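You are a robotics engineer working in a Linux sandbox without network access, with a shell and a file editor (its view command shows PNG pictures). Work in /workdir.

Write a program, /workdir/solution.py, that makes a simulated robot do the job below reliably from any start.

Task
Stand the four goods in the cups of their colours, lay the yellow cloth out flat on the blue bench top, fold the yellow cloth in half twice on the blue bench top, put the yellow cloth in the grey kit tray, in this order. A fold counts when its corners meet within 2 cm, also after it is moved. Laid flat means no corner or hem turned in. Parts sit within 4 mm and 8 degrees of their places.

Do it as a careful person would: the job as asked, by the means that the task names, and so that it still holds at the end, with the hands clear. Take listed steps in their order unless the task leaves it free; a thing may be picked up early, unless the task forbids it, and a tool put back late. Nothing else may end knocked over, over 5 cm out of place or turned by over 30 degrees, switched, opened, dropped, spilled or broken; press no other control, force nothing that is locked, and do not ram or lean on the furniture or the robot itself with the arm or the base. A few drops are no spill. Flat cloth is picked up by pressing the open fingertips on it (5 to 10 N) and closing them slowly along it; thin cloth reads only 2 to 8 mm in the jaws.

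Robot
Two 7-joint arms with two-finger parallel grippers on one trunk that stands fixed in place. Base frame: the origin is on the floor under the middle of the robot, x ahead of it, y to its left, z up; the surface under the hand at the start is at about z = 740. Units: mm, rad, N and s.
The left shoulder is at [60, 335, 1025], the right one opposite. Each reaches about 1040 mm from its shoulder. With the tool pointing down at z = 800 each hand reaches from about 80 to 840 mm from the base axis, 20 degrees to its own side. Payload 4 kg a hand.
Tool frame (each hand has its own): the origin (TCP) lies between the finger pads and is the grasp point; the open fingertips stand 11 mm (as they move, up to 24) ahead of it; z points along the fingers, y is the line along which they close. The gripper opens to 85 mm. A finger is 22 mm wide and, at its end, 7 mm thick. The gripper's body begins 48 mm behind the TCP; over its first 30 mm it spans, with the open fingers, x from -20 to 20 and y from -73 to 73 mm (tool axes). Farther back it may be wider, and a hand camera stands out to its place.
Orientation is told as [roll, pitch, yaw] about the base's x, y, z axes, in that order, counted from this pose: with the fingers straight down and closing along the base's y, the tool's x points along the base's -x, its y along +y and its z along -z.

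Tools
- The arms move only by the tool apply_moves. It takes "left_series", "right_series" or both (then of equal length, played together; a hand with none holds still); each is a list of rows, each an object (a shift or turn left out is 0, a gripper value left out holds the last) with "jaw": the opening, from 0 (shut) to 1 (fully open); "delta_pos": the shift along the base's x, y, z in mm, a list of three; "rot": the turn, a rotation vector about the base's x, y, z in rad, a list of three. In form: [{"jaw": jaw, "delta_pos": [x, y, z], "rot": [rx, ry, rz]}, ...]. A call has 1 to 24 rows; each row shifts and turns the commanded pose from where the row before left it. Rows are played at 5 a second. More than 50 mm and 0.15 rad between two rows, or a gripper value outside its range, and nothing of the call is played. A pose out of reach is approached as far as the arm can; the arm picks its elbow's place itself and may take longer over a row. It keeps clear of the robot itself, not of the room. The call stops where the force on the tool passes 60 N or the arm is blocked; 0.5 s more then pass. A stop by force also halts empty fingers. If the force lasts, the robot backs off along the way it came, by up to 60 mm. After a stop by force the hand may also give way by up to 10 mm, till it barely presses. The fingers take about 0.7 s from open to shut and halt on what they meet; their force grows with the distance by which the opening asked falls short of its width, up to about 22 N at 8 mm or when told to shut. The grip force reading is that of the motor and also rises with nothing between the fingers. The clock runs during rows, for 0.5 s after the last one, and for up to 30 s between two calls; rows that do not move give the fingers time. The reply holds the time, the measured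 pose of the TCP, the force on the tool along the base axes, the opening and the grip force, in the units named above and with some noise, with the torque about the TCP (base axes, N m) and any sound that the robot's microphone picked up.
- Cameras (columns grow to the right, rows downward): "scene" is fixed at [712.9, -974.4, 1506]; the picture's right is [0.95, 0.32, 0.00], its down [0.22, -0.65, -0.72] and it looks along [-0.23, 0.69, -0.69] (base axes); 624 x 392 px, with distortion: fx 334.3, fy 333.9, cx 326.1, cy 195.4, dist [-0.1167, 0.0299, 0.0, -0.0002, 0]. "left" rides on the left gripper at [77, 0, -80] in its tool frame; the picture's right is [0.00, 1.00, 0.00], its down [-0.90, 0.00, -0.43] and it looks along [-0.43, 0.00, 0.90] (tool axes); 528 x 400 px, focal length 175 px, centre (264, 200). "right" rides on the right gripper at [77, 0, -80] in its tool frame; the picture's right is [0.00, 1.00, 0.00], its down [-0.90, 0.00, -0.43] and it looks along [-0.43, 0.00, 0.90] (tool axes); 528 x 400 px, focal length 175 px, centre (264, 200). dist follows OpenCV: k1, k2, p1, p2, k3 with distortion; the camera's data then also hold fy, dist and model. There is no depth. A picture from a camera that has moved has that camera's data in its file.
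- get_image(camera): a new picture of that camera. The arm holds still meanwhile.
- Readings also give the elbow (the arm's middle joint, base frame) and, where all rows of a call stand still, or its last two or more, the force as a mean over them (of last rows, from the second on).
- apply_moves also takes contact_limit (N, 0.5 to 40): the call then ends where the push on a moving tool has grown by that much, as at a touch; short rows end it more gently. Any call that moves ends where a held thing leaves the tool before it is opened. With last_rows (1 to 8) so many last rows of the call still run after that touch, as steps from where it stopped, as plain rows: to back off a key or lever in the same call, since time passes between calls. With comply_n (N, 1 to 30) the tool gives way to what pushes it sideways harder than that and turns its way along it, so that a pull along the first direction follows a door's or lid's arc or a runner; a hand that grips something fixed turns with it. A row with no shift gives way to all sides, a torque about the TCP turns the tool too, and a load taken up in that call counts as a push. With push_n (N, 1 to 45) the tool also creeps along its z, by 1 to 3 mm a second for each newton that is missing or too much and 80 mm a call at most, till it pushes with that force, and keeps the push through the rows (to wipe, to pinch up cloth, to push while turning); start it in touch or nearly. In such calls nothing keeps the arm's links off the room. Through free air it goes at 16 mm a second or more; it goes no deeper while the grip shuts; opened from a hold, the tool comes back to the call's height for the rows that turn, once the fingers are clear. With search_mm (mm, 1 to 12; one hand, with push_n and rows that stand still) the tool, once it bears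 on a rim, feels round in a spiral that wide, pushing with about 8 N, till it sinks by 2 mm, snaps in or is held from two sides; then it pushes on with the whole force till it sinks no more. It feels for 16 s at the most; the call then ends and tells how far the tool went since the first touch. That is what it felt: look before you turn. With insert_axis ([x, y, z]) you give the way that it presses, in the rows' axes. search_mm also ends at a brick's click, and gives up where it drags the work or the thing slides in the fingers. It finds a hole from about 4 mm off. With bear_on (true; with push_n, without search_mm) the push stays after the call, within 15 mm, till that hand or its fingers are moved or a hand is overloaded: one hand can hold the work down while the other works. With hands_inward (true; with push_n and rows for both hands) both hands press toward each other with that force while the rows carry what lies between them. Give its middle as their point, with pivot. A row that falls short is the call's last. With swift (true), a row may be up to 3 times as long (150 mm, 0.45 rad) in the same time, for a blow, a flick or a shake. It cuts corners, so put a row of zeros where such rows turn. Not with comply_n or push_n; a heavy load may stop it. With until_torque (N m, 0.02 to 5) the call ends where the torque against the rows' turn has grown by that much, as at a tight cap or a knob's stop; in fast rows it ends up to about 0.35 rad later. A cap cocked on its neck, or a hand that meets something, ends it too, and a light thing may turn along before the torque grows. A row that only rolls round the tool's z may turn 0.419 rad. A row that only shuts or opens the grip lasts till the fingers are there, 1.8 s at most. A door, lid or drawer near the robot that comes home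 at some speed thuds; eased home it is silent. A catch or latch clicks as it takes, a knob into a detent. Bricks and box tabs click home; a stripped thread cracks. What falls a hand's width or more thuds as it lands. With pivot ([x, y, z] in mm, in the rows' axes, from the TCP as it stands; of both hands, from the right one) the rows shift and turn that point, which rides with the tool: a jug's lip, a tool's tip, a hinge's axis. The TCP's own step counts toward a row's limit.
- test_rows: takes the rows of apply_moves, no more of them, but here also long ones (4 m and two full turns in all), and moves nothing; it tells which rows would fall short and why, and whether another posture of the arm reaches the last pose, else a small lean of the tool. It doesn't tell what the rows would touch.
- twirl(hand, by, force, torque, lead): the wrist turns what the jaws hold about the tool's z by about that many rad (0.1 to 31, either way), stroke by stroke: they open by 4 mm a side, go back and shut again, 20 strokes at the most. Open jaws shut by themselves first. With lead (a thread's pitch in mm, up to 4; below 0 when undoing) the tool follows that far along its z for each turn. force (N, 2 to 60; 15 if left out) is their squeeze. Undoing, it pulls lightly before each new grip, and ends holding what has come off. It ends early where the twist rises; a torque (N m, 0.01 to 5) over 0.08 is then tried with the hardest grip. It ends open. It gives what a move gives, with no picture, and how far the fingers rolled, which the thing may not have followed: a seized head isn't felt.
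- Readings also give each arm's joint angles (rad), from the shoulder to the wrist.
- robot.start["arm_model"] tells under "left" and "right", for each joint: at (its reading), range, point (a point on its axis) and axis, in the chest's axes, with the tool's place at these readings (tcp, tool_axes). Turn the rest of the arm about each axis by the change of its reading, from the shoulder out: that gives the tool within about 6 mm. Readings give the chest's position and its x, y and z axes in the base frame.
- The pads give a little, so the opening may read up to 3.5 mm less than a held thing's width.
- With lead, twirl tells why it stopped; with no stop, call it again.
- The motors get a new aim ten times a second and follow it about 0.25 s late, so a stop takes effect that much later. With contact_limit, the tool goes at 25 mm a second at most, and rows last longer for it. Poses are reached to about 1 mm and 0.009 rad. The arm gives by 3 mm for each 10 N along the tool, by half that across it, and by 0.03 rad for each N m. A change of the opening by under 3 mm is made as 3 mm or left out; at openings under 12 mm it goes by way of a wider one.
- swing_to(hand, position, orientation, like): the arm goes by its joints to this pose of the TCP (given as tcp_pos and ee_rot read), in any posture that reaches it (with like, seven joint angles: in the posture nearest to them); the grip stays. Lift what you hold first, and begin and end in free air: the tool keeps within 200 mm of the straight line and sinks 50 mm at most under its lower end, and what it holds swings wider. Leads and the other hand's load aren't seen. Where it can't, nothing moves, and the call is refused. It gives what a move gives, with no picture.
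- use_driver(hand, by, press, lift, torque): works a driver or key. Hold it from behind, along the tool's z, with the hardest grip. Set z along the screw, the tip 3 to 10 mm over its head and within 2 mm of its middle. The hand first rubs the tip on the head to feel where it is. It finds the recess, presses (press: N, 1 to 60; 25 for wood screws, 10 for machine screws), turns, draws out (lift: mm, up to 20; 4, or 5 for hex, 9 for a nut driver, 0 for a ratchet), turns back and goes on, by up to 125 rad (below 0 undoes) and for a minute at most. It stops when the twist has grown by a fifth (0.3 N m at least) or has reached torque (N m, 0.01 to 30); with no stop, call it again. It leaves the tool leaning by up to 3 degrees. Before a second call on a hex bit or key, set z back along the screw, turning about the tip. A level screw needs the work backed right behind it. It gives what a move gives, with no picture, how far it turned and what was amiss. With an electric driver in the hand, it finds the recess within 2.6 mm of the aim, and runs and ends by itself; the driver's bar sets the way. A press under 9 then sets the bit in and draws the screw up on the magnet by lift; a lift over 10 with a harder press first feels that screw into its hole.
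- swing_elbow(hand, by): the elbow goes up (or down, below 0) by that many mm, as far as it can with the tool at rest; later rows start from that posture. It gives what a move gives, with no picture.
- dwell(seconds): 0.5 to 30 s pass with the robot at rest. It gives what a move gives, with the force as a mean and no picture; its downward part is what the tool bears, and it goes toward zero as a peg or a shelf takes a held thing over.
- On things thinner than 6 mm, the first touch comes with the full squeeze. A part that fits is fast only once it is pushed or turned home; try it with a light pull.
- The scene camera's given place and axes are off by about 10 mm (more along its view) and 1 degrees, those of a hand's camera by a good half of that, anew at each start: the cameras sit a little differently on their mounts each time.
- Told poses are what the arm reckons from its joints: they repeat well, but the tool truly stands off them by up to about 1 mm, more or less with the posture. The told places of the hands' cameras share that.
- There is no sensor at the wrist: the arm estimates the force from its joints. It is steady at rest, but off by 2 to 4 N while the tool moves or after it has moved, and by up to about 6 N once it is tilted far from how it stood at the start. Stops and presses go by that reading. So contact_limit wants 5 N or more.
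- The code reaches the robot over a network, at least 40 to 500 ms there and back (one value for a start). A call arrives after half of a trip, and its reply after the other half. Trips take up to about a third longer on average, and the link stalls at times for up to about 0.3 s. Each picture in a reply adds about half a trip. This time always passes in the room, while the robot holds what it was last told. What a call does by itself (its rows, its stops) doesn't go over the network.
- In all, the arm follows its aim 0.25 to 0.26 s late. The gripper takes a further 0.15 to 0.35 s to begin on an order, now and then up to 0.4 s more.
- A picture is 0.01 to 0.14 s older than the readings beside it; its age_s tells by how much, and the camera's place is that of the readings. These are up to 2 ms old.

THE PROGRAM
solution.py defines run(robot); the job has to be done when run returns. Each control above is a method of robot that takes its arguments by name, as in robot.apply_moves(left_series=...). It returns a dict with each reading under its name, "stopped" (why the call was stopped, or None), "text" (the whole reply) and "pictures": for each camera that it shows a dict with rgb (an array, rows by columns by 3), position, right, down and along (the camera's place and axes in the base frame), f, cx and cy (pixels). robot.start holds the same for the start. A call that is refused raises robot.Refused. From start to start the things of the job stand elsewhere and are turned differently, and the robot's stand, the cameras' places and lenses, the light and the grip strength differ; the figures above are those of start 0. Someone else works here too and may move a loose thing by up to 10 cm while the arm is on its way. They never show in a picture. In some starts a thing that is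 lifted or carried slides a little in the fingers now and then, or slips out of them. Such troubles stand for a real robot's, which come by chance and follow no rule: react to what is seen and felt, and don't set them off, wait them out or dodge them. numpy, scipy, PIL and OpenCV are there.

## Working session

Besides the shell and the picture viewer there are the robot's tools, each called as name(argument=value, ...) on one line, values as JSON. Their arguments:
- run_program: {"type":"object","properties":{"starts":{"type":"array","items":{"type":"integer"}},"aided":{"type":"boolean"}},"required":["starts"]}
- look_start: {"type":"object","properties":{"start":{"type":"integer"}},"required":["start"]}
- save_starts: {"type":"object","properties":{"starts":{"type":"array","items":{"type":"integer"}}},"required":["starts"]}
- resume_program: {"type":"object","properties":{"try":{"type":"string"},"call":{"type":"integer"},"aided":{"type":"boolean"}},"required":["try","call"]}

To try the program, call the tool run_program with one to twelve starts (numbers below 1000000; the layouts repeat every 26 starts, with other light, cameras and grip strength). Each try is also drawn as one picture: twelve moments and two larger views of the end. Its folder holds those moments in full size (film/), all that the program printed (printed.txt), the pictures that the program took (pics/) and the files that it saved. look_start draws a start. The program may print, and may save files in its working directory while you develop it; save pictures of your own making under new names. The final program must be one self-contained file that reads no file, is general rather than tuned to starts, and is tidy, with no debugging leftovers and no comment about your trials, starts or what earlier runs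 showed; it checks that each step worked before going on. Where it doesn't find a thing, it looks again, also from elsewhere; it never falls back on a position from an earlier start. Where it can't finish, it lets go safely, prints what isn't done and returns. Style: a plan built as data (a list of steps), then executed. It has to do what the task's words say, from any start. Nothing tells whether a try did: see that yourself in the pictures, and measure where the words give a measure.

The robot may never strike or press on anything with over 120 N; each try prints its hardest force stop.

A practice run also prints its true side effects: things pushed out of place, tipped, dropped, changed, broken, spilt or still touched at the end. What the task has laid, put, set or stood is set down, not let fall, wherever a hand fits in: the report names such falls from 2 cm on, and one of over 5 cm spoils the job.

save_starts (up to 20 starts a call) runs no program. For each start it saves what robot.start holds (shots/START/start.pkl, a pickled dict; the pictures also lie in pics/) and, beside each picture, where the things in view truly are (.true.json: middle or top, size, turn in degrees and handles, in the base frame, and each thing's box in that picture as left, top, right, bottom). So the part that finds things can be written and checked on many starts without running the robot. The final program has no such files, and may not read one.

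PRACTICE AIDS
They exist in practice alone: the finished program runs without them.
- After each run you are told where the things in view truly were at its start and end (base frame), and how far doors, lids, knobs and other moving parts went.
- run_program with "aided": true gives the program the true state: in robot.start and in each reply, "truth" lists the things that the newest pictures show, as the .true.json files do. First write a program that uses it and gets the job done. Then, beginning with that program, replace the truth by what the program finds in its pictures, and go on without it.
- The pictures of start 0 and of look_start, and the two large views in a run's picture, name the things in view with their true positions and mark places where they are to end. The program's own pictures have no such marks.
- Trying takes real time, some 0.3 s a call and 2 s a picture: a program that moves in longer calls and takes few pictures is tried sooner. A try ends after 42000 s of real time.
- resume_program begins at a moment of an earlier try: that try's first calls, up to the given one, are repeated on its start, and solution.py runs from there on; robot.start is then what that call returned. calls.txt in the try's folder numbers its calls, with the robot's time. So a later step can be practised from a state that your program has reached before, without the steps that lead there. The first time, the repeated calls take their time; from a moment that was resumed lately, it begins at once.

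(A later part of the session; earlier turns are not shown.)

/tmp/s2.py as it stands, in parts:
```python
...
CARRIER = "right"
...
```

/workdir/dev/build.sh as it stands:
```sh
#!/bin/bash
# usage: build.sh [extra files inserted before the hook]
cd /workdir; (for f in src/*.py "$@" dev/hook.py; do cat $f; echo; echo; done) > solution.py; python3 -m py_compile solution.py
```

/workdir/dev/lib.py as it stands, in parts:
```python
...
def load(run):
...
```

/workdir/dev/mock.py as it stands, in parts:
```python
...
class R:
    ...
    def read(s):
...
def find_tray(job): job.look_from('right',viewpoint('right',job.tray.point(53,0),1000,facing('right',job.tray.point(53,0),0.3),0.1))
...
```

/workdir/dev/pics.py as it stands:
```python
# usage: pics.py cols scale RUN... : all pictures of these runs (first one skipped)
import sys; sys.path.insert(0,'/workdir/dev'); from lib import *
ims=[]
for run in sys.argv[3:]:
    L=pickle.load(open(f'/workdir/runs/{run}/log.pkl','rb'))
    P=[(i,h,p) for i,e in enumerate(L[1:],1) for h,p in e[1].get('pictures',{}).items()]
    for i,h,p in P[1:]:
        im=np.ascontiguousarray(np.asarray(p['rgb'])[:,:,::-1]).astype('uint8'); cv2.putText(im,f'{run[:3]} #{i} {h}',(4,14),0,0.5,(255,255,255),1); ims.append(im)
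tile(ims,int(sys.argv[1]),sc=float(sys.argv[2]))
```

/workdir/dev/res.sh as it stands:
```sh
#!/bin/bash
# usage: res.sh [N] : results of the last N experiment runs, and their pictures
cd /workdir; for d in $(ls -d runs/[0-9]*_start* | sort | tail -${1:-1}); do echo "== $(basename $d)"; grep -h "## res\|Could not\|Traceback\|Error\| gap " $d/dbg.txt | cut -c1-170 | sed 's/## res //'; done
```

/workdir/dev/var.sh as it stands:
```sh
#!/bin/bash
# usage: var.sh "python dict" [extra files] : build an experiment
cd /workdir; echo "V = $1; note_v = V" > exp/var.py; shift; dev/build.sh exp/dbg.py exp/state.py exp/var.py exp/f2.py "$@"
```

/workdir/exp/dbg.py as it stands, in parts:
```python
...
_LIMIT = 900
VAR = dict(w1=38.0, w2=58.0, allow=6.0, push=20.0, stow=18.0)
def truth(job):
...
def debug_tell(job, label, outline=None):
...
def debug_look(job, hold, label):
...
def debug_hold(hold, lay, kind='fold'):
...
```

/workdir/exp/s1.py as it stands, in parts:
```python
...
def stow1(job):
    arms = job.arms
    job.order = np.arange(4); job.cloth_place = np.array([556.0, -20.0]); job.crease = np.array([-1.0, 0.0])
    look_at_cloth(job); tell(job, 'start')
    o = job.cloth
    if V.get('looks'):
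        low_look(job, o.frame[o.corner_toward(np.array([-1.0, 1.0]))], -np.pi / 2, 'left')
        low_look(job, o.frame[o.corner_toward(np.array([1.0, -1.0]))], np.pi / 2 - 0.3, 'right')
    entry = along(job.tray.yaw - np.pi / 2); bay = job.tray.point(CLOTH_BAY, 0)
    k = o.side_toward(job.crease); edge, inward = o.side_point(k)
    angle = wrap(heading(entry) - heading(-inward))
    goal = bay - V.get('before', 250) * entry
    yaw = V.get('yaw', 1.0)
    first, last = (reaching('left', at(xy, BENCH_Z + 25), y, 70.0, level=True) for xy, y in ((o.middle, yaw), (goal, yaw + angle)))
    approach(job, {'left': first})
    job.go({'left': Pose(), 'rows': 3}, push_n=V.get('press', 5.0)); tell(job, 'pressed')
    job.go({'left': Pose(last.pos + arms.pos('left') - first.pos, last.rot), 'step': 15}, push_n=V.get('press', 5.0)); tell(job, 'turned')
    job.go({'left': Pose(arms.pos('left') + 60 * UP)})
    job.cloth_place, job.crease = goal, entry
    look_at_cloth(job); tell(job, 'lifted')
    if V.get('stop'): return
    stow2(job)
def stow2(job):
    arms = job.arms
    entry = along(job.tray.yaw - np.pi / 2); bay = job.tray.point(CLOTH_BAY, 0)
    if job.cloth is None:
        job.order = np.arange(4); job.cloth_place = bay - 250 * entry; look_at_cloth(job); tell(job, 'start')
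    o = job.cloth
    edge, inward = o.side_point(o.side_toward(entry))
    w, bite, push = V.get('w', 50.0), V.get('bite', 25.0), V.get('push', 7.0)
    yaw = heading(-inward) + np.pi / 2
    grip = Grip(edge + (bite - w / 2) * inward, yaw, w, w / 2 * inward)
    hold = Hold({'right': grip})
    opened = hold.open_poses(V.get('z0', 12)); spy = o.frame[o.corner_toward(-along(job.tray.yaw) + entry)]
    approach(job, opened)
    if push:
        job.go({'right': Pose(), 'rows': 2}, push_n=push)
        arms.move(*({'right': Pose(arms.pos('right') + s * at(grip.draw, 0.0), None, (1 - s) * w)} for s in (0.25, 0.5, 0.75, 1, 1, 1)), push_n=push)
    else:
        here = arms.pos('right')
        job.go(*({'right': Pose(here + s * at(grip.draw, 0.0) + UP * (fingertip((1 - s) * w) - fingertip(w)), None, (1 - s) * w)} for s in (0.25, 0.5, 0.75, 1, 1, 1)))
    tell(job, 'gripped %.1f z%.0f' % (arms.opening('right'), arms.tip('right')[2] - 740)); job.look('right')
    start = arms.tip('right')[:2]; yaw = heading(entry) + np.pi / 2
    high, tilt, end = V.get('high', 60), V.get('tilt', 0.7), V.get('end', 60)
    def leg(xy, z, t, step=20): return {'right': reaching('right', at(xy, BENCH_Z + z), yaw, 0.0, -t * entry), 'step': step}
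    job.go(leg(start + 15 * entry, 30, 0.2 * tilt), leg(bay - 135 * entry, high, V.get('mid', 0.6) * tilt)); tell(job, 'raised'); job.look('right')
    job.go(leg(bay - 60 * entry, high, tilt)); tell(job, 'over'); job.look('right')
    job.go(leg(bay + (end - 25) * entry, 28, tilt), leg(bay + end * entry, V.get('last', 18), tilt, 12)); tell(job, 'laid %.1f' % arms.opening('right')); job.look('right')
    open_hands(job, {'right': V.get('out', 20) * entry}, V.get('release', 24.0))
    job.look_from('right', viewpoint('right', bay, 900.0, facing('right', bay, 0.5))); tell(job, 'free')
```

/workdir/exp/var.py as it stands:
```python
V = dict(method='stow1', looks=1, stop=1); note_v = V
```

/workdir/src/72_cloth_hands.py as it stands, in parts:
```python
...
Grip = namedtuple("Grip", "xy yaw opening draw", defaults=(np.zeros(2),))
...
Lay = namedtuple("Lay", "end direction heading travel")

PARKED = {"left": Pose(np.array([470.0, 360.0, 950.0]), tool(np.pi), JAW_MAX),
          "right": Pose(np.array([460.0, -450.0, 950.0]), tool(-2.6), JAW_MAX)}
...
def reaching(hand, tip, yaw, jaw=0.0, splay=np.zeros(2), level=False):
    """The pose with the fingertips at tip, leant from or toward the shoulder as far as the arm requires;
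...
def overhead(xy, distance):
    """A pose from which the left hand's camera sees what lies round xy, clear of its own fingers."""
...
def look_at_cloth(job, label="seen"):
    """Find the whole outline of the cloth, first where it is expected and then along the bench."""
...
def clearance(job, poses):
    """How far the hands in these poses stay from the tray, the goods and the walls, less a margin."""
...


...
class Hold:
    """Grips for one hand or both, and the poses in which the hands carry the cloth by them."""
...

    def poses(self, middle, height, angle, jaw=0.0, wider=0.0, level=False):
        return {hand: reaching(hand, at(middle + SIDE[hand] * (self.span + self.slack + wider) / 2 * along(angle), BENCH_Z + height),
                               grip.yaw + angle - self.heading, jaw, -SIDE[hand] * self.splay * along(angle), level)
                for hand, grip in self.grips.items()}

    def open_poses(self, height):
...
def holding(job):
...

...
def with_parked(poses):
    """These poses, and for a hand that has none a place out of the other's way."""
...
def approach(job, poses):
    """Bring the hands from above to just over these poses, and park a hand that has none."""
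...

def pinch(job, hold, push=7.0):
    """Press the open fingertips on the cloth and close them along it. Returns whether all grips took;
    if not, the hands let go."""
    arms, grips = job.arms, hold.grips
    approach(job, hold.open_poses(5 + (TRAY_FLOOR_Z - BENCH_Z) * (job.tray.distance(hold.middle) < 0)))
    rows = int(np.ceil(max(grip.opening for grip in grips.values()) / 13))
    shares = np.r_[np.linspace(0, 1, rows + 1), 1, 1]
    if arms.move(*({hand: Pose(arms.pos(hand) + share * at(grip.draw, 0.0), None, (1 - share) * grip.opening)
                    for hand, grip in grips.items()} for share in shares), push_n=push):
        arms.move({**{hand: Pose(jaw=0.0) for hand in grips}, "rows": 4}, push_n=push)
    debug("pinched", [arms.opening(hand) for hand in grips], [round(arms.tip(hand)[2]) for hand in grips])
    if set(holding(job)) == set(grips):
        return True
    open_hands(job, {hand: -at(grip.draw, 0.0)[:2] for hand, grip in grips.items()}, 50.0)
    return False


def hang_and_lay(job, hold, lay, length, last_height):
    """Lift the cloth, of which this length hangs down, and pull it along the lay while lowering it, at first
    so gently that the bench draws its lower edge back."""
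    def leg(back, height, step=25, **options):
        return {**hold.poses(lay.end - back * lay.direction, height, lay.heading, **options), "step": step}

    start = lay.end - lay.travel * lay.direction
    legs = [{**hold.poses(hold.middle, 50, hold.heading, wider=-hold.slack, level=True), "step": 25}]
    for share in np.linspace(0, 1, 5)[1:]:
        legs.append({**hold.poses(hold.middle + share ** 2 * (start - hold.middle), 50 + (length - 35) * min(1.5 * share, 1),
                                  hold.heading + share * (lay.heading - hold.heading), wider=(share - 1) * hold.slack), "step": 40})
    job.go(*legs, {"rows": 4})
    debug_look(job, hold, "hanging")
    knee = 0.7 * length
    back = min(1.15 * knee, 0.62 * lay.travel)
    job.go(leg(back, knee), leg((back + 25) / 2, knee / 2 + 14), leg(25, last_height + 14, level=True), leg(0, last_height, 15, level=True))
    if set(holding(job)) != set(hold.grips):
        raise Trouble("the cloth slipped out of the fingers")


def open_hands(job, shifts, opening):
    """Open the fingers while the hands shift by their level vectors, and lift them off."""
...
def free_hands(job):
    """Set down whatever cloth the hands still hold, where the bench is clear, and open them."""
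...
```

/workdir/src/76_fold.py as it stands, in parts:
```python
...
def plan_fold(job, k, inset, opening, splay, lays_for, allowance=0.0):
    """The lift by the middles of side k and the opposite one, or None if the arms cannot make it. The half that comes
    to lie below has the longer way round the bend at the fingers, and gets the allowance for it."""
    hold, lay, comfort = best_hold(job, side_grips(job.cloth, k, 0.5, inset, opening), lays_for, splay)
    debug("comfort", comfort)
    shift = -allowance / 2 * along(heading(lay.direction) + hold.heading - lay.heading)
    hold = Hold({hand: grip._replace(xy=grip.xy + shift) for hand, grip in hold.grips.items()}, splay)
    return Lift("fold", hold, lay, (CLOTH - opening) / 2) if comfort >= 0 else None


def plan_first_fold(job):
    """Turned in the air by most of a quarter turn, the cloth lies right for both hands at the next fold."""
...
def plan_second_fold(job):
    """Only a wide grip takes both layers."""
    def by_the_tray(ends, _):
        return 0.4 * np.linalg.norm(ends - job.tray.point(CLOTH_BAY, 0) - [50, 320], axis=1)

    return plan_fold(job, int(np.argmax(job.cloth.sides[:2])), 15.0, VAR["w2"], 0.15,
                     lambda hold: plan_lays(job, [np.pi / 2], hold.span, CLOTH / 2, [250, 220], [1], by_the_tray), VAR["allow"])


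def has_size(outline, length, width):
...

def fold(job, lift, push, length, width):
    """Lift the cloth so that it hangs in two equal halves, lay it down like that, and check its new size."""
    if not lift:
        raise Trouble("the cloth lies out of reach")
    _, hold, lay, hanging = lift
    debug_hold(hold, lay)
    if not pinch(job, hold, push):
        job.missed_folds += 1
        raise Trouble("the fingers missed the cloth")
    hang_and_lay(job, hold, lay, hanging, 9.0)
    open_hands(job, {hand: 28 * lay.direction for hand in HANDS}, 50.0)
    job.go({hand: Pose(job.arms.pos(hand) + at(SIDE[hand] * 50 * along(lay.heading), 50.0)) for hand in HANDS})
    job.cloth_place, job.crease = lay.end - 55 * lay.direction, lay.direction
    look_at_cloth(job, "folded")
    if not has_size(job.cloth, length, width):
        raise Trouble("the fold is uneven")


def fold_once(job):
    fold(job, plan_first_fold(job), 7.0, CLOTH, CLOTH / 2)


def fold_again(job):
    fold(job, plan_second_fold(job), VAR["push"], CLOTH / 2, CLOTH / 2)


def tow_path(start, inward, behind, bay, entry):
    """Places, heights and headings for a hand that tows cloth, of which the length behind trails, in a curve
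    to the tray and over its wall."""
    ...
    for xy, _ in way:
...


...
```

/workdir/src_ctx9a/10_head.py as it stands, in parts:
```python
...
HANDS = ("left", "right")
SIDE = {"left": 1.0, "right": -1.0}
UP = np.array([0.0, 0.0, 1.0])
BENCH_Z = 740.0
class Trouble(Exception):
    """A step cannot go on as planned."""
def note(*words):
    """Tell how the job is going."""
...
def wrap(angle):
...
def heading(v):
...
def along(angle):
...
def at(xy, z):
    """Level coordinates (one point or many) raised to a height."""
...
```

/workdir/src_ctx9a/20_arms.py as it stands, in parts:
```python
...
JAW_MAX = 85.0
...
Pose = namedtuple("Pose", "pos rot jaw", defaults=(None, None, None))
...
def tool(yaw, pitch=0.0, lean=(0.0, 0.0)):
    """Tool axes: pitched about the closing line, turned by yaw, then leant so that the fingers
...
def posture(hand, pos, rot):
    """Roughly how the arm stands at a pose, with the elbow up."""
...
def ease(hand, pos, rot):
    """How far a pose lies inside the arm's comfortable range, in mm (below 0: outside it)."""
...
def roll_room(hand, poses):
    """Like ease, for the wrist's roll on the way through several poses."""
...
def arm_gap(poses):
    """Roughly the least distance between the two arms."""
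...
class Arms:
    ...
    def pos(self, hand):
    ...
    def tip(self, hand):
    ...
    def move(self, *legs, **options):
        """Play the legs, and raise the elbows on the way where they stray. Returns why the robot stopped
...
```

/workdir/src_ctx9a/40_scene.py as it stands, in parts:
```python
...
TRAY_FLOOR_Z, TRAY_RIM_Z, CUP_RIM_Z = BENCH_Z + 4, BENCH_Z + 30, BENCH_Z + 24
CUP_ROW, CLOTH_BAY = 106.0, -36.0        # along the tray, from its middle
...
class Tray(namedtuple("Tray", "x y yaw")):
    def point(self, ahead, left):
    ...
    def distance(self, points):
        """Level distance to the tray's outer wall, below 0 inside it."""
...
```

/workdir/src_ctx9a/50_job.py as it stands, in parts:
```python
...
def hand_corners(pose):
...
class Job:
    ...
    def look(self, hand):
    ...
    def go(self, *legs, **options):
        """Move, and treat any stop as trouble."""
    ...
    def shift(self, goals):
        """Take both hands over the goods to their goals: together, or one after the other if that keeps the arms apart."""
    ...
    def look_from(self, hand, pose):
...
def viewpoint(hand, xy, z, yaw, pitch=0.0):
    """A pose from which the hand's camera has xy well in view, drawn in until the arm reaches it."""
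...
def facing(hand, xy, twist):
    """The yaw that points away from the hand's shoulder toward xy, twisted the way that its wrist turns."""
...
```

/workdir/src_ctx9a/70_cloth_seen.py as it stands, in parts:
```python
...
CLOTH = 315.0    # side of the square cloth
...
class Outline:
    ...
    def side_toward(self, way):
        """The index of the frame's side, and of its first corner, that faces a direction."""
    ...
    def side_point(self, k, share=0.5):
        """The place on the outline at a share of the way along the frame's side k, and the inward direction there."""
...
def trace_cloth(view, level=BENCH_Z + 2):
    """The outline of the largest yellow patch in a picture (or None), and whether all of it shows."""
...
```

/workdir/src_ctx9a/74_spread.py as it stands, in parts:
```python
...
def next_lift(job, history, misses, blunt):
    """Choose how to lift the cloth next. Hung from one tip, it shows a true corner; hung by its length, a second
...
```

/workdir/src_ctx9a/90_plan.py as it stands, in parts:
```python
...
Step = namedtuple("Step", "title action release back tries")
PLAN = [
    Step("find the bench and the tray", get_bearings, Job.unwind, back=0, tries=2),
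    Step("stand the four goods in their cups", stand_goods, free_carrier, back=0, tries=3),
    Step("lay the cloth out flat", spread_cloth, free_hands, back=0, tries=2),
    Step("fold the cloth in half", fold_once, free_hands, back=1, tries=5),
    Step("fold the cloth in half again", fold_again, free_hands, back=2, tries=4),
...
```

View /workdir/view/a.png

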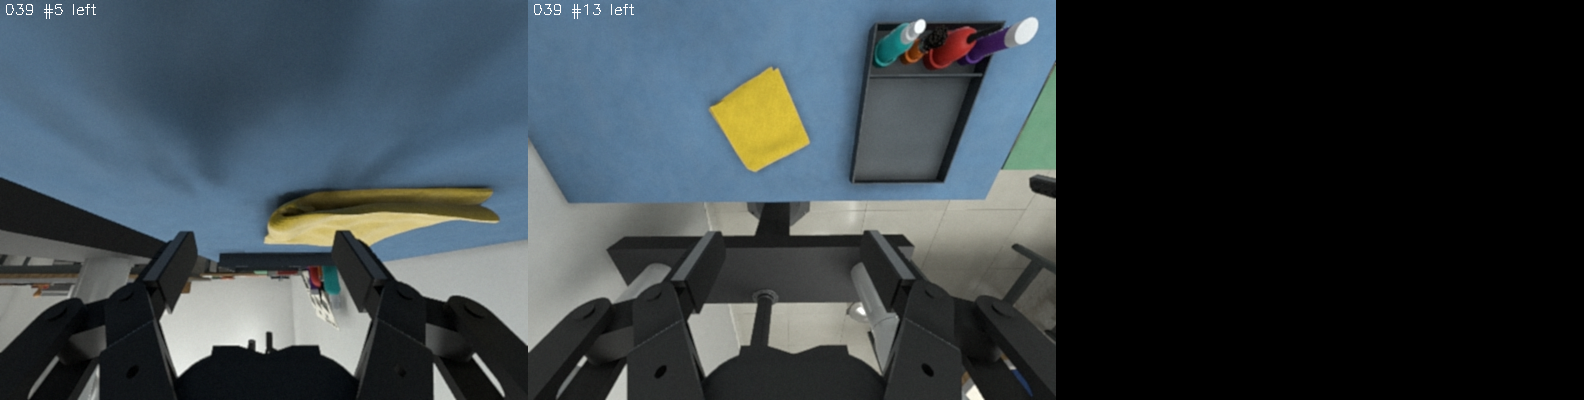

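```bash
cd /workdir && sed -i 's/at(xy, BENCH_Z + 25), y, 70.0/at(xy, BENCH_Z + 7), y, 70.0/' exp/s1.py && sed -i "s/    if V.get('stop'): return/    if V.get('looks2'): o = job.cloth; low_look(job, o.side_point(o.side_toward(np.array([1.0, 0])))[0], np.pi, 'left') or low_look(job, o.side_point(o.side_toward(np.array([0, 1.0])))[0] + [40, 0], -np.pi \/ 2, 'left')\n    if V.get('stop'): return/" exp/s1.py && dev/var.sh "dict(method='stow1', looks2=1, w=50, bite=22, push=0, z0=8)" exp/s1.py
```

```text
(no output)
```

resume_program(try="038_start72", call=181, aided=true)

```text
start 72: the program ran to its end; ended at 459 s after 43 calls; force stops 0; side effects: none; picture: runs/040_start72/film.png
truly, at the start (base frame, mm): teal spray bottle middle [552.0, -98.0, 794.0], turned 58.0 degrees; orange keyboard brush middle [649.0, -198.0, 779.0], turned 40.0 degrees; red air blower middle [716.0, -110.0, 796.0], turned -22.0 degrees; purple swab tube middle [446.0, -132.0, 786.0], turned 47.0 degrees; yellow cloth middle [496.0, 139.0, 764.0], its own corners [[451.0, 137.0, 741.0], [500.0, 55.0, 741.0], [439.0, 90.0, 762.0], [564.0, 252.0, 742.0]], 21% lying open; blue bench top top [605.0, -55.0, 740.0], turned -90.0 degrees; grey kit tray top [479.0, -345.0, 744.0], turned -90.0 degrees; grey kit tray middle [515.0, -345.0, 755.0], turned -90.0 degrees
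truly, at the end (base frame, mm): teal spray bottle middle [617.0, -273.0, 798.0], turned 40.0 degrees; orange keyboard brush middle [619.0, -325.0, 783.0], turned 30.0 degrees; red air blower middle [620.0, -378.0, 800.0], turned 118.0 degrees; purple swab tube middle [622.0, -434.0, 790.0], turned 12.0 degrees; yellow cloth middle [474.0, -350.0, 749.0], its own corners [[533.0, -256.0, 754.0], [540.0, -277.0, 750.0], [553.0, -285.0, 753.0], [537.0, -261.0, 752.0]], 28% lying open; blue bench top top [605.0, -55.0, 740.0], turned -90.0 degrees; grey kit tray top [477.0, -358.0, 744.0], turned -88.0 degrees; grey kit tray middle [513.0, -357.0, 755.0], turned -88.0 degrees
```

```bash
cd /workdir && dev/res.sh 1; grep "low look\|push_n\|wall" runs/040_start72/dbg.txt | cut -c1-170; python3 dev/pics.py 3 0.9 040_start72
```

```text
== 040_start72
start ERR 14  4,6,5 4,2,7 2,-8,11 -10,-0,7 top 24
pressed ERR 15  4,5,7 4,2,9 2,-7,14 -10,-1,8 top 23
turned ERR 15  -4,4,8 -2,4,10 6,1,15 0,-10,8 top 23
lifted ERR 14  -5,4,7 -1,4,9 7,2,14 -0,-9,8 top 22
gripped 2.3 z9 ERR 15  -4,8,9 -3,0,10 5,-2,14 1,-6,8 top 23
raised ERR 17  -4,10,13 -3,-2,11 6,-4,15 2,-4,10 top 69
over ERR 27  -6,14,13 -2,-4,9 8,-10,13 -0,-0,10 top 68
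laid 2.3 ERR 35  -7,14,14 -1,-7,10 12,-15,13 -3,9,12 top 27
free ERR 35  -8,14,14 -1,-7,10 12,-15,13 -4,9,12 top 27
5 t404.6 mv3 {'push_n': 5.0} l[554, -22, 759] w70.9 F[-2, 0, 5] e157 
6 t407.6 mv11 {'push_n': 5.0} l[480, -96, 759] w70.9 F[1, 1, 4] e62 
    low look left -103.70 62.98 55.74 35.74
    low look left 82.04 91.00 55.74 35.74
wall 153 cpu 1
```

View /workdir/view/a.png

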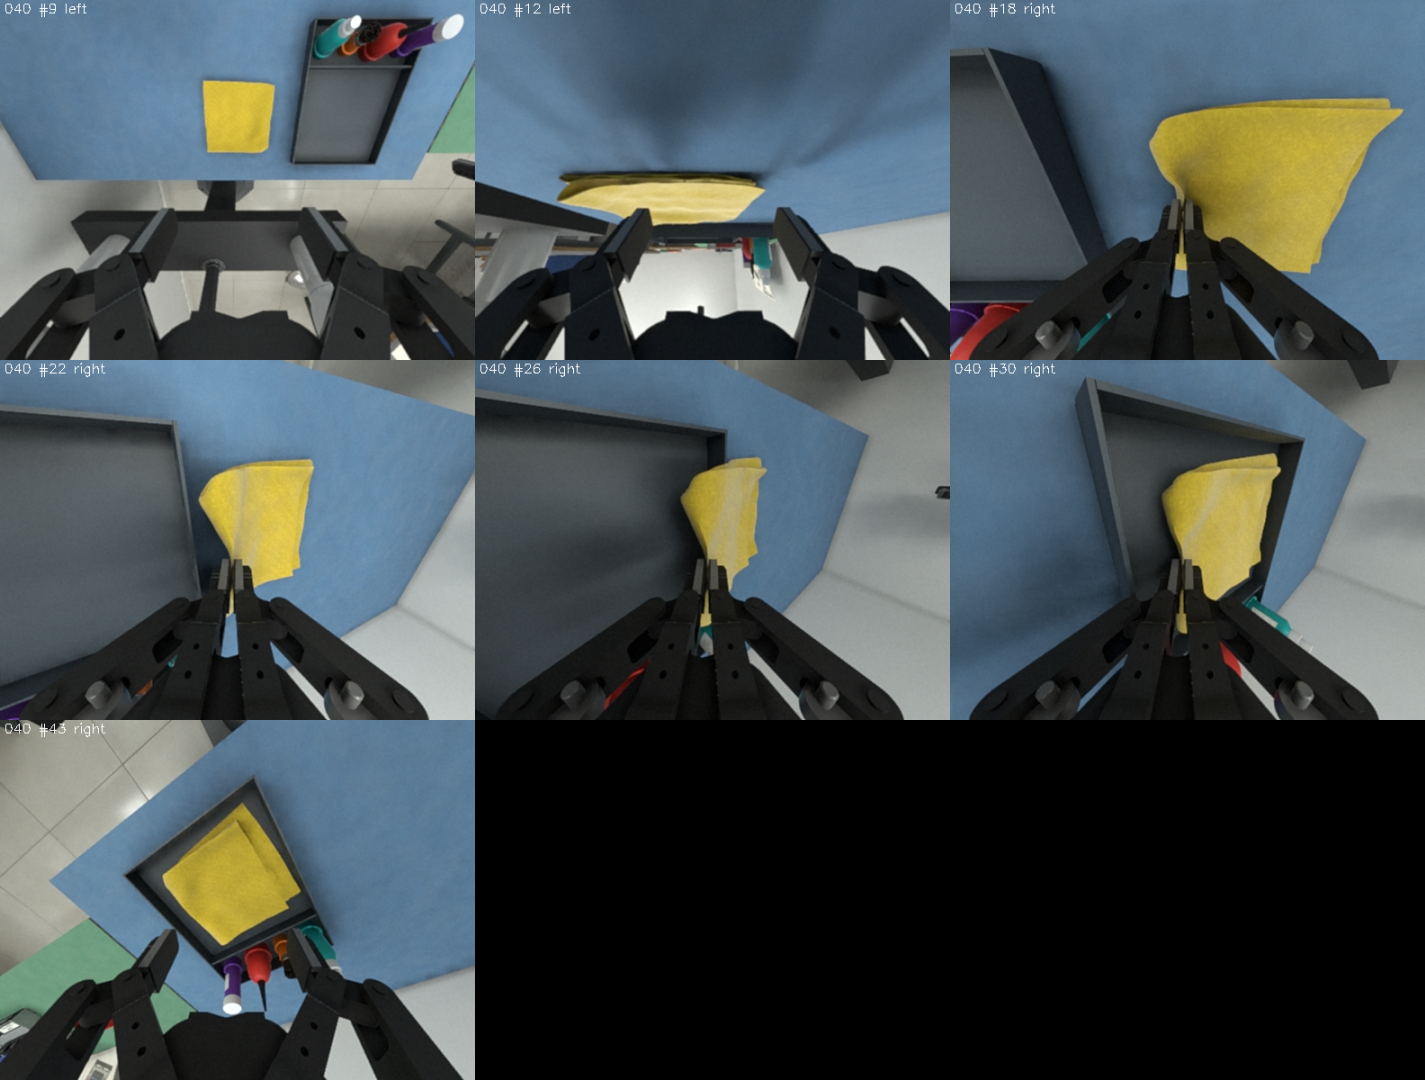

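```bash
cd /workdir && python3 - <<'E'
import pickle
L=pickle.load(open('runs/040_start72/log.pkl','rb'))
for i,e in enumerate(L):
    t=[t for t in e[1].get('truth') or [] if 'kit tray' in t['name'] ]
    if i>17 and 'right_tcp_pos' in e[1] and i<36: print(i,e[0],[round(x) for x in e[1]['right_tcp_pos']],t and t[-1].get('centre'), e[1]['right_contact_force'])
E
grep -n "swing_elbow" runs/040_start72/dbg.txt | wc -l; sed -n 1,20p runs/040_start72/calls.txt >/dev/null; awk 'NR>186 && NR<196' runs/040_start72/calls.txt
dev/var.sh "dict(method='stow2', w=62, bite=42, push=16, z0=7, high=100, tilt=0.3, end=45, last=14, out=28, release=30)" exp/s1.py; sed -i "s/    if job.cloth is None:/    if not hasattr(job, 'cloth'):/" exp/s1.py; dev/build.sh exp/dbg.py exp/state.py exp/var.py exp/f2.py exp/s1.py
```

```text
19 apply_moves [478, -204, 811] [515.0, -345.0, 755.0] [0.8, 0.2, 0.7]
20 swing_elbow [478, -204, 810] [515.0, -345.0, 755.0] [0.3, 0.2, -0.2]
21 apply_moves [478, -220, 820] [515.0, -345.0, 755.0] [-0.1, -0.6, -2.0]
23 apply_moves [478, -236, 820] [515.0, -345.0, 755.0] [-0.5, 0.7, -1.7]
24 swing_elbow [478, -237, 820] [515.0, -345.0, 755.0] [-0.9, 0.8, -1.4]
25 apply_moves [479, -302, 818] [515.0, -345.0, 755.0] [2.6, -0.1, 0.2]
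27 apply_moves [479, -320, 811] [515.0, -345.0, 755.0] [1.5, 0.3, 0.6]
28 swing_elbow [479, -320, 812] [515.0, -345.0, 755.0] [1.5, 0.2, 0.6]
29 apply_moves [479, -420, 776] [515.0, -345.0, 755.0] [0.9, 1.8, -0.9]
31 apply_moves [478, -427, 777] [515.0, -345.0, 755.0] [0.5, 1.0, -0.4]
32 swing_elbow [479, -427, 777] [515.0, -345.0, 755.0] [0.6, 1.1, -0.4]
33 apply_moves [479, -446, 847] [513.0, -357.0, 755.0] [0.2, -0.8, -1.9]
34 apply_moves [479, -447, 880] [513.0, -357.0, 755.0] [-0.8, 1.1, -0.9]
35 swing_elbow [479, -446, 879] [513.0, -357.0, 755.0] [-1.4, 1.7, 0.2]
9
187 407.6 s apply_moves
188 408.9 s apply_moves
189 411.3 s apply_moves
190 411.6 s get_image
191 415.3 s apply_moves
192 416.8 s apply_moves
193 417.0 s get_image
194 421.3 s apply_moves
195 423.4 s swing_elbow
```

resume_program(try="040_start72", call=189, aided=true)

```text
start 72: the program ran to its end; ended at 456 s after 34 calls; force stops 0; side effects: none; picture: runs/041_start72/film.png
truly, at the start (base frame, mm): teal spray bottle middle [552.0, -98.0, 794.0], turned 58.0 degrees; orange keyboard brush middle [649.0, -198.0, 779.0], turned 40.0 degrees; red air blower middle [716.0, -110.0, 796.0], turned -22.0 degrees; purple swab tube middle [446.0, -132.0, 786.0], turned 47.0 degrees; yellow cloth middle [496.0, 139.0, 764.0], its own corners [[451.0, 137.0, 741.0], [500.0, 55.0, 741.0], [439.0, 90.0, 762.0], [564.0, 252.0, 742.0]], 21% lying open; blue bench top top [605.0, -55.0, 740.0], turned -90.0 degrees; grey kit tray top [479.0, -345.0, 744.0], turned -90.0 degrees; grey kit tray middle [515.0, -345.0, 755.0], turned -90.0 degrees
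truly, at the end (base frame, mm): teal spray bottle middle [621.0, -268.0, 798.0], turned 39.0 degrees; orange keyboard brush middle [621.0, -319.0, 783.0], turned 29.0 degrees; red air blower middle [621.0, -373.0, 800.0], turned 117.0 degrees; purple swab tube middle [622.0, -428.0, 790.0], turned 11.0 degrees; yellow cloth middle [477.0, -356.0, 750.0], its own corners [[555.0, -288.0, 751.0], [551.0, -287.0, 753.0], [558.0, -289.0, 756.0], [554.0, -284.0, 753.0]], 26% lying open; blue bench top top [605.0, -55.0, 740.0], turned -90.0 degrees; grey kit tray top [478.0, -349.0, 744.0], turned -90.0 degrees; grey kit tray middle [514.0, -348.0, 755.0], turned -90.0 degrees
```

```bash
cd /workdir && dev/res.sh 1; grep "low look\|push_n\|wall" runs/041_start72/dbg.txt | cut -c1-170; python3 dev/pics.py 3 0.8 041_start72
```

```text
== 041_start72
start ERR 14  -5,4,7 -1,4,9 7,2,14 -0,-9,8 top 22
gripped 5.2 z3 ERR 15  -5,4,7 -2,4,9 6,2,13 0,-10,7 top 39
raised ERR 17  -2,2,4 -4,3,5 4,6,8 2,-10,2 top 117
over ERR 18  -0,-0,14 -3,1,15 5,2,21 -1,-2,4 top 127
laid 3.6 ERR 8  1,-2,11 -3,-1,12 4,-1,15 -1,3,13 top 42
free ERR 8  0,-1,11 -4,0,13 4,-2,16 -0,3,13 top 28
7 t423.6 mv2 {'push_n': 16} r[478, -164, 761] w62.8 F[0, -1, 8] e-277 
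8 t426.1 mv6 {'push_n': 16} r[480, -133, 767] w5.2 F[-2, -2, 19] e-259 
wall 155 cpu 1
```

View /workdir/view/a.png

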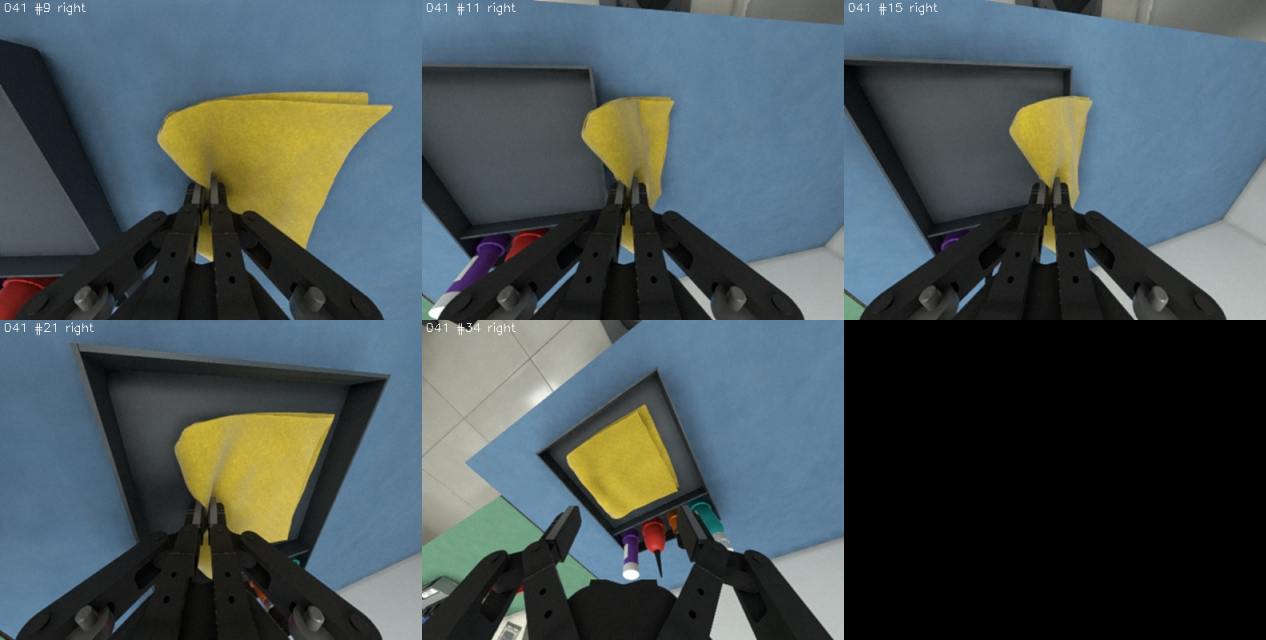

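```bash
cd /workdir; python3 - <<'E'
import re,glob
for f in sorted(glob.glob('runs/027_*/dbg.txt'))[:8]:
    L=open(f).read().split('\n')
    for i,l in enumerate(L):
        if l.startswith('## hold') and ' fold ' in l:
            out=[]
            for m in L[i+1:i+22]:
                if 'folded' in m: break
                g=re.findall(r'[lr]\[(-?\d+), (-?\d+), (\d+)\] w([\d.]+) F\[(-?\d+), (-?\d+), (-?\d+)\]',m)
                if len(g)==2 and float(g[0][3])<15:
                    a,b=[list(map(float,x)) for x in g]; d=(a[0]-b[0],a[1]-b[1]); n=(d[0]**2+d[1]**2)**.5
                    out.append('%.0f:%.1f'%(n,-((a[4]-b[4])*d[0]+(a[5]-b[5])*d[1])/n/2))
            print(f[9:16],re.search(r'span ([\d.]+)',l).group(1),out)
E
```

```text
start64 292.83 ['291:1.0', '292:-0.2', '293:1.3']
start64 125.55 ['127:1.5', '133:3.5', '135:3.5', '133:4.5']
start64 291.84 ['291:0.2', '289:0.4', '292:0.5']
start64 124.78 ['127:0.5', '133:4.0', '133:4.0']
start65 291.20 ['291:-0.4', '283:-0.5', '292:0.2']
start65 125.66 ['129:1.6', '131:4.5', '134:3.0', '132:4.5']
start66 289.24 ['287:-0.0', '284:0.5', '289:-0.3']
start66 126.19 ['127:0.8', '135:2.2', '139:3.0', '135:0.5']
start66 291.55 ['291:-0.5', '286:2.0', '291:-0.1']
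start66 123.87 ['125:1.0', '136:2.5', '133:2.5']
start67 289.31 ['289:-0.0', '284:-1.0', '290:-0.9']
start67 123.66 ['126:-0.1', '135:2.5', '132:0.5']
start67 285.23 ['284:-0.1', '280:0.2', '285:-0.5']
start67 123.84 ['126:2.5', '133:3.5', '132:3.0']
start69 290.56 ['289:-0.5', '286:0.6', '290:-0.5']
start69 124.45 ['126:0.8', '131:2.5', '132:3.5', '131:2.5']
start70 291.41 ['290:-1.1', '292:-1.1', '292:-0.9']
start70 125.01 ['126:0.2', '132:5.0', '133:3.0']
start71 289.81 ['290:0.1', '282:1.1', '290:-0.2']
start71 125.02 ['128:-0.1', '131:3.5', '134:4.0', '133:4.5']
```

```bash
cd /workdir && python3 - <<'E'
import re
p='src/72_cloth_hands.py'; s=open(p).read()
s=s.replace("""    def poses(self, middle, height, angle, jaw=0.0, wider=0.0, level=False):
        return {hand: reaching(hand, at(middle + SIDE[hand] * (self.span + self.slack + wider) / 2 * along(angle), BENCH_Z + height),
                               grip.yaw + angle - self.heading, jaw, -SIDE[hand] * self.splay * along(angle), level)
                for hand, grip in self.grips.items()}
""","""    def poses(self, middle, height, angle, wider=0.0, level=False, lean=0.0):
        reach = (self.span + self.slack + wider) / 2 * along(angle)
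        return {hand: reaching(hand, at(middle + SIDE[hand] * reach, BENCH_Z + height), grip.yaw + angle - self.heading,
                               0.0, lean - SIDE[hand] * self.splay * along(angle), level)
                for hand, grip in self.grips.items()}
""")
s=s.replace("""    shares = np.r_[np.linspace(0, 1, rows + 1), 1, 1]
    if arms.move(""","""    shares = np.r_[np.linspace(0, 1, rows + 1), 1, 1]
    if push > LIGHT_PUSH:
        job.go({**{hand: Pose() for hand in grips}, "rows": 2}, push_n=push)
    if arms.move(""")
s=s.replace("def pinch(job, hold, push=7.0):","def pinch(job, hold, push=LIGHT_PUSH):")
s=s.replace("""PARKED = {""","""LIGHT_PUSH, FIRM_PUSH = 7.0, 20.0    # newtons: the first takes the top layer alone, the second those below it too

PARKED = {""",1)
s=s.replace("def hang_and_lay(job, hold, lay, length, last_height):","def hang_and_lay(job, hold, lay, length, last_height, tilt=0.0):")
s=s.replace("""    so gently that the bench draws its lower edge back.\"\"\"
    def leg(back, height, step=25, **options):
        return {**hold.poses(lay.end - back * lay.direction, height, lay.heading, **options), "step": step}
""","""    so gently that the bench draws its lower edge back. At the end the fingers point back by the tilt.\"\"\"
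    def leg(back, height, step=25, level=False):
        lean = -tilt * min(1.0, 1.15 - back / lay.travel) * lay.direction
        return {**hold.poses(lay.end - back * lay.direction, height, lay.heading, level=level, lean=lean), "step": step}
""")
open(p,'w').write(s)

p='src/76_fold.py'; s=open(p).read()
s=s.replace("(CLOTH - opening) / 2) if","(CLOTH - opening) / 2 + 15) if")
s=s.replace("- [50, 320], axis=1)","- [10, 310], axis=1)")
s=s.replace('"""Only a wide grip takes both layers."""','"""The crease comes to lie toward the robot, beside the tray."""')
s=s.replace("def fold(job, lift, push, length, width):","def fold(job, lift, push, tilt, length, width):")
s=s.replace("""    hang_and_lay(job, hold, lay, hanging, 9.0)
""","""    # The fingertips slide a little as they press; any pull between them would draw the inner layer out.
    hold = Hold({hand: grip._replace(xy=job.arms.tip(hand)[:2]) for hand, grip in hold.grips.items()}, hold.splay)
    hold.slack = VAR["slack"] * (push > LIGHT_PUSH)
    hang_and_lay(job, hold, lay, hanging, 9.0 + 5 * tilt, tilt)
""")
s=s.replace("for hand in HANDS}, 50.0)\n    job.go({hand: Pose(job.arms.pos(hand) + at(SIDE","for hand in HANDS}, 50.0 - 40 * tilt)\n    job.go({hand: Pose(job.arms.pos(hand) + at(SIDE")
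s=s.replace("plan_first_fold(job), 7.0, CLOTH","plan_first_fold(job), LIGHT_PUSH, 0.0, CLOTH")
s=s.replace('plan_second_fold(job), VAR["push"], CLOTH','plan_second_fold(job), FIRM_PUSH, VAR["tilt"], CLOTH')
s=s[:s.index("def tow_path")]+'''def slide_cloth(job, goal, facing_way):
    """Press the open fingertips on the folded cloth and slide it, as it is, until its middle is at the goal
    and its crease faces this way."""
    outline = job.cloth
    angle = wrap(heading(facing_way) - heading(-outline.side_point(outline.side_toward(job.crease))[1]))
    options = [[reaching(hand, at(xy, BENCH_Z + 7), yaw + by, 70.0, level=True) for xy, by in ((outline.middle, 0), (goal, angle))]
               + [hand] for hand in HANDS for yaw in np.arange(8) * np.pi / 4]
    first, last, hand = max(options, key=lambda option: min(
        roll_room(option[2], option[:2]), 3 * clearance(job, option[:2]), 60 + 10 * SIDE[option[2]]) - 400 * sum(map(slant, option[:2])))
    approach(job, {hand: first})
    job.go({hand: Pose(), "rows": 3}, push_n=5.0)
    job.go({hand: Pose(last.pos + job.arms.pos(hand) - first.pos, last.rot), "step": 15}, push_n=5.0)
    job.go({hand: Pose(job.arms.pos(hand) + 60 * UP)})
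    job.cloth_place, job.crease = goal, facing_way
    look_at_cloth(job, "turned")


def stow_cloth(job):
    """Slide the folded cloth beside the tray, take it deep by its crease and draw it straight over the wall into the bay."""
    job.go({"left": PARKED["left"]})
    find_tray(job)
    bay, entry = job.tray.point(CLOTH_BAY, 0), along(job.tray.yaw - np.pi / 2)
    slide_cloth(job, bay - 250 * entry, entry)
    edge, inward = job.cloth.side_point(job.cloth.side_toward(entry))
    hold = Hold({CARRIER: Grip(edge + 11 * inward, heading(-inward) + np.pi / 2, 62.0, 31 * inward)})
    debug_hold(hold, Lay(bay, entry, 0, 0), "stow")
    if not pinch(job, hold, VAR["stow"]):
        raise Trouble("the fingers missed the cloth")
    way = [(hold.middle + 15 * entry, 30, 0.06, 20), (bay - 135 * entry, 100, 0.18, 20), (bay - 60 * entry, 100, 0.3, 20),
           (bay + 18 * entry, 28, 0.3, 20), (bay + 43 * entry, 14, 0.3, 12)]
    job.go(*({CARRIER: reaching(CARRIER, at(xy, BENCH_Z + height), job.tray.yaw, 0.0, -tilt * entry), "step": step}
             for xy, height, tilt, step in way))
    debug_look(job, hold, "towed")
    open_hands(job, {CARRIER: 22 * entry}, 30.0)
    job.cloth, whole = trace_cloth(job.look_from(CARRIER, viewpoint(CARRIER, bay, 930.0, facing(CARRIER, bay, 0.5))), TRAY_FLOOR_Z + 5)
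    debug_tell(job, "stowed", job.cloth)
    if not job.cloth or job.tray.distance(job.cloth.points).max() > 0:
        raise Trouble("the cloth is not all in the tray")
    job.cloth_place = job.cloth.middle
    if not has_size(job.cloth, CLOTH / 2, CLOTH / 2):
        raise Trouble("the folds have shifted")
'''
open(p,'w').write(s)
s=open('exp/dbg.py').read()
s=s.replace("VAR = dict(w1=38.0, w2=58.0, allow=6.0, push=20.0, stow=18.0)","VAR = dict(w1=38.0, w2=52.0, allow=4.0, tilt=0.5, slack=-1.0, stow=16.0)")
open('exp/dbg.py','w').write(s)
E
cat > exp/v5.py <<'E'
# endless: fold variants, with close pictures for developing the checks
_count = [0]
def pick(job):
    n = int(abs(job.robot.start['left_tcp_pos'][0]) * 10) + _count[0]; _count[0] += 1
    VAR.update(w2=[44.0, 56.0][n % 2], tilt=[0.0, 0.5][n // 2 % 2]); note('var', dict(VAR))
def again(job): raise Trouble('again')
PLAN[2:] = [Step('pick', pick, free_hands, 0, 9)] + PLAN[2:6] + [Step('again', again, lambda job: None, 5, 99)]
E
cat > exp/pic.py <<'E'
# extra pictures for developing the fold checks
_hang = hang_and_lay
def hang_and_lay(job, hold, lay, length, last_height, tilt=0.0):
    if last_height < 12.0:
        for hand in HANDS: job.look(hand)
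        note('pic pinch', len(_LOG) - 1)
    _hang(job, hold, lay, length, last_height, tilt)
def low_look(job, xy, yaw, hand, distance=115, pitch=-0.7):
    rot = tool(yaw, pitch)
    pose = Pose(at(xy - distance * along(yaw), BENCH_Z) - rot @ np.array([77.0, 0, -80]), rot, JAW_MAX)
    pose = pose._replace(pos=pose.pos + UP * (BENCH_Z + 24 - hand_corners(pose)[:, 2].min()))
    up = pose._replace(pos=pose.pos + 110 * UP)
    if min(ease(hand, p.pos, p.rot) for p in (pose, up)) > 10 and clearance(job, [pose]) > 5 and job.bench.left - posture(hand, pose.pos, rot).wrist[1] > 130 and arm_gap(with_parked({hand: pose})) > 40:
        job.shift({**with_parked({hand: pose}), hand: up}); job.go({hand: pose}, {}); job.look(hand)
        note('pic low', len(_LOG) - 1)
        job.go({hand: up})
        return True
_fold = fold
def fold(job, lift, push, tilt, length, width):
    try: _fold(job, lift, push, tilt, length, width)
    finally:
        if job.cloth.spread < 0.6 and not holding(job):
            c = np.array(truth(job)['own_corners'])[:, :2]
            spots = [c.mean(0)] if length < 200 else [c[np.argmax(c[:, 0])], c[np.argmin(c[:, 0])]]
            for xy in spots:
                job.shift(with_parked({'left': overhead(np.minimum(xy, [job.bench.far - 100, 999]), 190)})); job.look('left'); note('pic top', len(_LOG) - 1)
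_slide = slide_cloth
def slide_cloth(job, goal, way):
    _slide(job, goal, way)
    xy = np.array(truth(job)['own_corners'])[:, :2].mean(0)
    job.shift(with_parked({'left': overhead(xy, 190)})); job.look('left'); note('pic top', len(_LOG) - 1)
    out = heading(xy - job.cloth.middle)
    any(low_look(job, xy, out + np.pi + d, 'left') for d in (0, 0.4, -0.4, 0.8, -0.8))
_stow = stow_cloth
def stow_cloth(job):
    try: _stow(job)
    finally:
        if not holding(job):
            xy = np.array(truth(job)['own_corners'])[:, :2].mean(0)
            if job.tray.distance(xy) < 0:
                pose = viewpoint('right', xy, 885.0, facing('right', xy, 0.5), 0.1)
                job.look_from('right', pose); note('pic tray', len(_LOG) - 1)
PLAN[5] = PLAN[5]._replace(action=stow_cloth)
E
cat > exp/r4.py <<'E'
_EXTRA = dict(cloth_place=np.array([520.0, 40.0]), missed_folds=0, crease=None, load=None)
def first_tip(job):
    look_at_cloth(job); lift = next_lift(job, [], 0, None); debug_hold(lift.hold, lift.lay, lift.kind)
    if pinch(job, lift.hold): hang_and_lay(job, lift.hold, lift.lay, lift.length, 12.0)
    free_hands(job); look_at_cloth(job)
PLAN[:] = [Step('look', look_at_cloth, free_hands, 0, 1)] + [s._replace(tries=1) for s in PLAN[4:6]] + [Step('tip', first_tip, free_hands, 0, 1)]
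E
grep -n "hold.poses(\|\.poses(" src/*.py | grep -v "72_cloth" ; dev/build.sh exp/dbg.py exp/state.py exp/pic.py exp/r4.py
```

```text
(no output)
```

resume_program(try="027_start72", call=159, aided=true)

```text
start 72: the program ran to its end; ended at 464 s after 62 calls; force stops 0; side effects: none; picture: runs/042_start72/film.png
truly, at the start (base frame, mm): teal spray bottle middle [552.0, -98.0, 794.0], turned 58.0 degrees; orange keyboard brush middle [649.0, -198.0, 779.0], turned 40.0 degrees; red air blower middle [716.0, -110.0, 796.0], turned -22.0 degrees; purple swab tube middle [446.0, -132.0, 786.0], turned 47.0 degrees; yellow cloth middle [496.0, 139.0, 764.0], its own corners [[451.0, 137.0, 741.0], [500.0, 55.0, 741.0], [439.0, 90.0, 762.0], [564.0, 252.0, 742.0]], 21% lying open; blue bench top top [605.0, -55.0, 740.0], turned -90.0 degrees; grey kit tray top [479.0, -345.0, 744.0], turned -90.0 degrees; grey kit tray middle [515.0, -345.0, 755.0], turned -90.0 degrees
truly, at the end (base frame, mm): teal spray bottle middle [622.0, -265.0, 798.0], turned 38.0 degrees; orange keyboard brush middle [622.0, -317.0, 783.0], turned 28.0 degrees; red air blower middle [622.0, -370.0, 800.0], turned 117.0 degrees; purple swab tube middle [622.0, -426.0, 790.0], turned 10.0 degrees; yellow cloth middle [478.0, -356.0, 749.0], its own corners [[548.0, -281.0, 751.0], [552.0, -281.0, 753.0], [569.0, -296.0, 752.0], [547.0, -281.0, 750.0]], 27% lying open; blue bench top top [605.0, -55.0, 740.0], turned -90.0 degrees; grey kit tray top [479.0, -345.0, 744.0], turned -90.0 degrees; grey kit tray middle [515.0, -345.0, 755.0], turned -90.0 degrees; red scrap tray middle [585.0, -820.0, 754.0], turned -90.0 degrees
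```

```bash
cd /workdir && grep "^##\|pinched\|Trace\|Error\|wall" runs/042_start72/dbg.txt | cut -c1-200; python3 dev/pics.py 4 0.7 042_start72
```

```text
## state of 027_start72 [0]
## seen call 2 [[394, -88, 741], [689, 19, 741], [693, 16, 744], [397, -89, 748]] [314, 6, 314, 8, 317, 311] open 0.51 top 753.00
## Done: look.
## hold 2 {'left': [494.5, 95.8, -1.21, 52.0], 'right': [540.6, -25.0, 1.93, 52.0]} span 129.26 lay [486.42 -30.  ] [-1.  0.] 250 fold slack 0.00
    pinched [7.2, 4.4] [743, 743]
## pic pinch 8
## folded call 16 [[619, -82, 742], [621, -88, 744], [610, -105, 747], [607, -85, 741]] [7, 20, 21, 12, 25, 15] open 0.27 top 768.00
## pic top 18
## Done: fold the cloth in half again.
## turned call 30 [[546, -13, 743], [551, -12, 744], [567, -26, 747], [548, -26, 742]] [5, 21, 20, 13, 25, 14] open 0.27 top 773.00
## pic top 32
## pic low 35
## hold 36 {'right': [477.1, -163.2, -0.02, 62.0]} span 0.00 lay [ 479.56 -344.52] [ 0. -1.] 0 stow slack 0.00
    pinched [3.6] [743]
## stowed call 58 [[548, -281, 751], [552, -281, 753], [569, -296, 752], [547, -281, 750]] [4, 23, 27, 1, 26, 6] open 0.27 top 772.00
## pic tray 60
## Could not put the cloth in the tray: the folds have shifted.
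## Not done: put the cloth in the tray; tip.
wall 326 cpu 2
```

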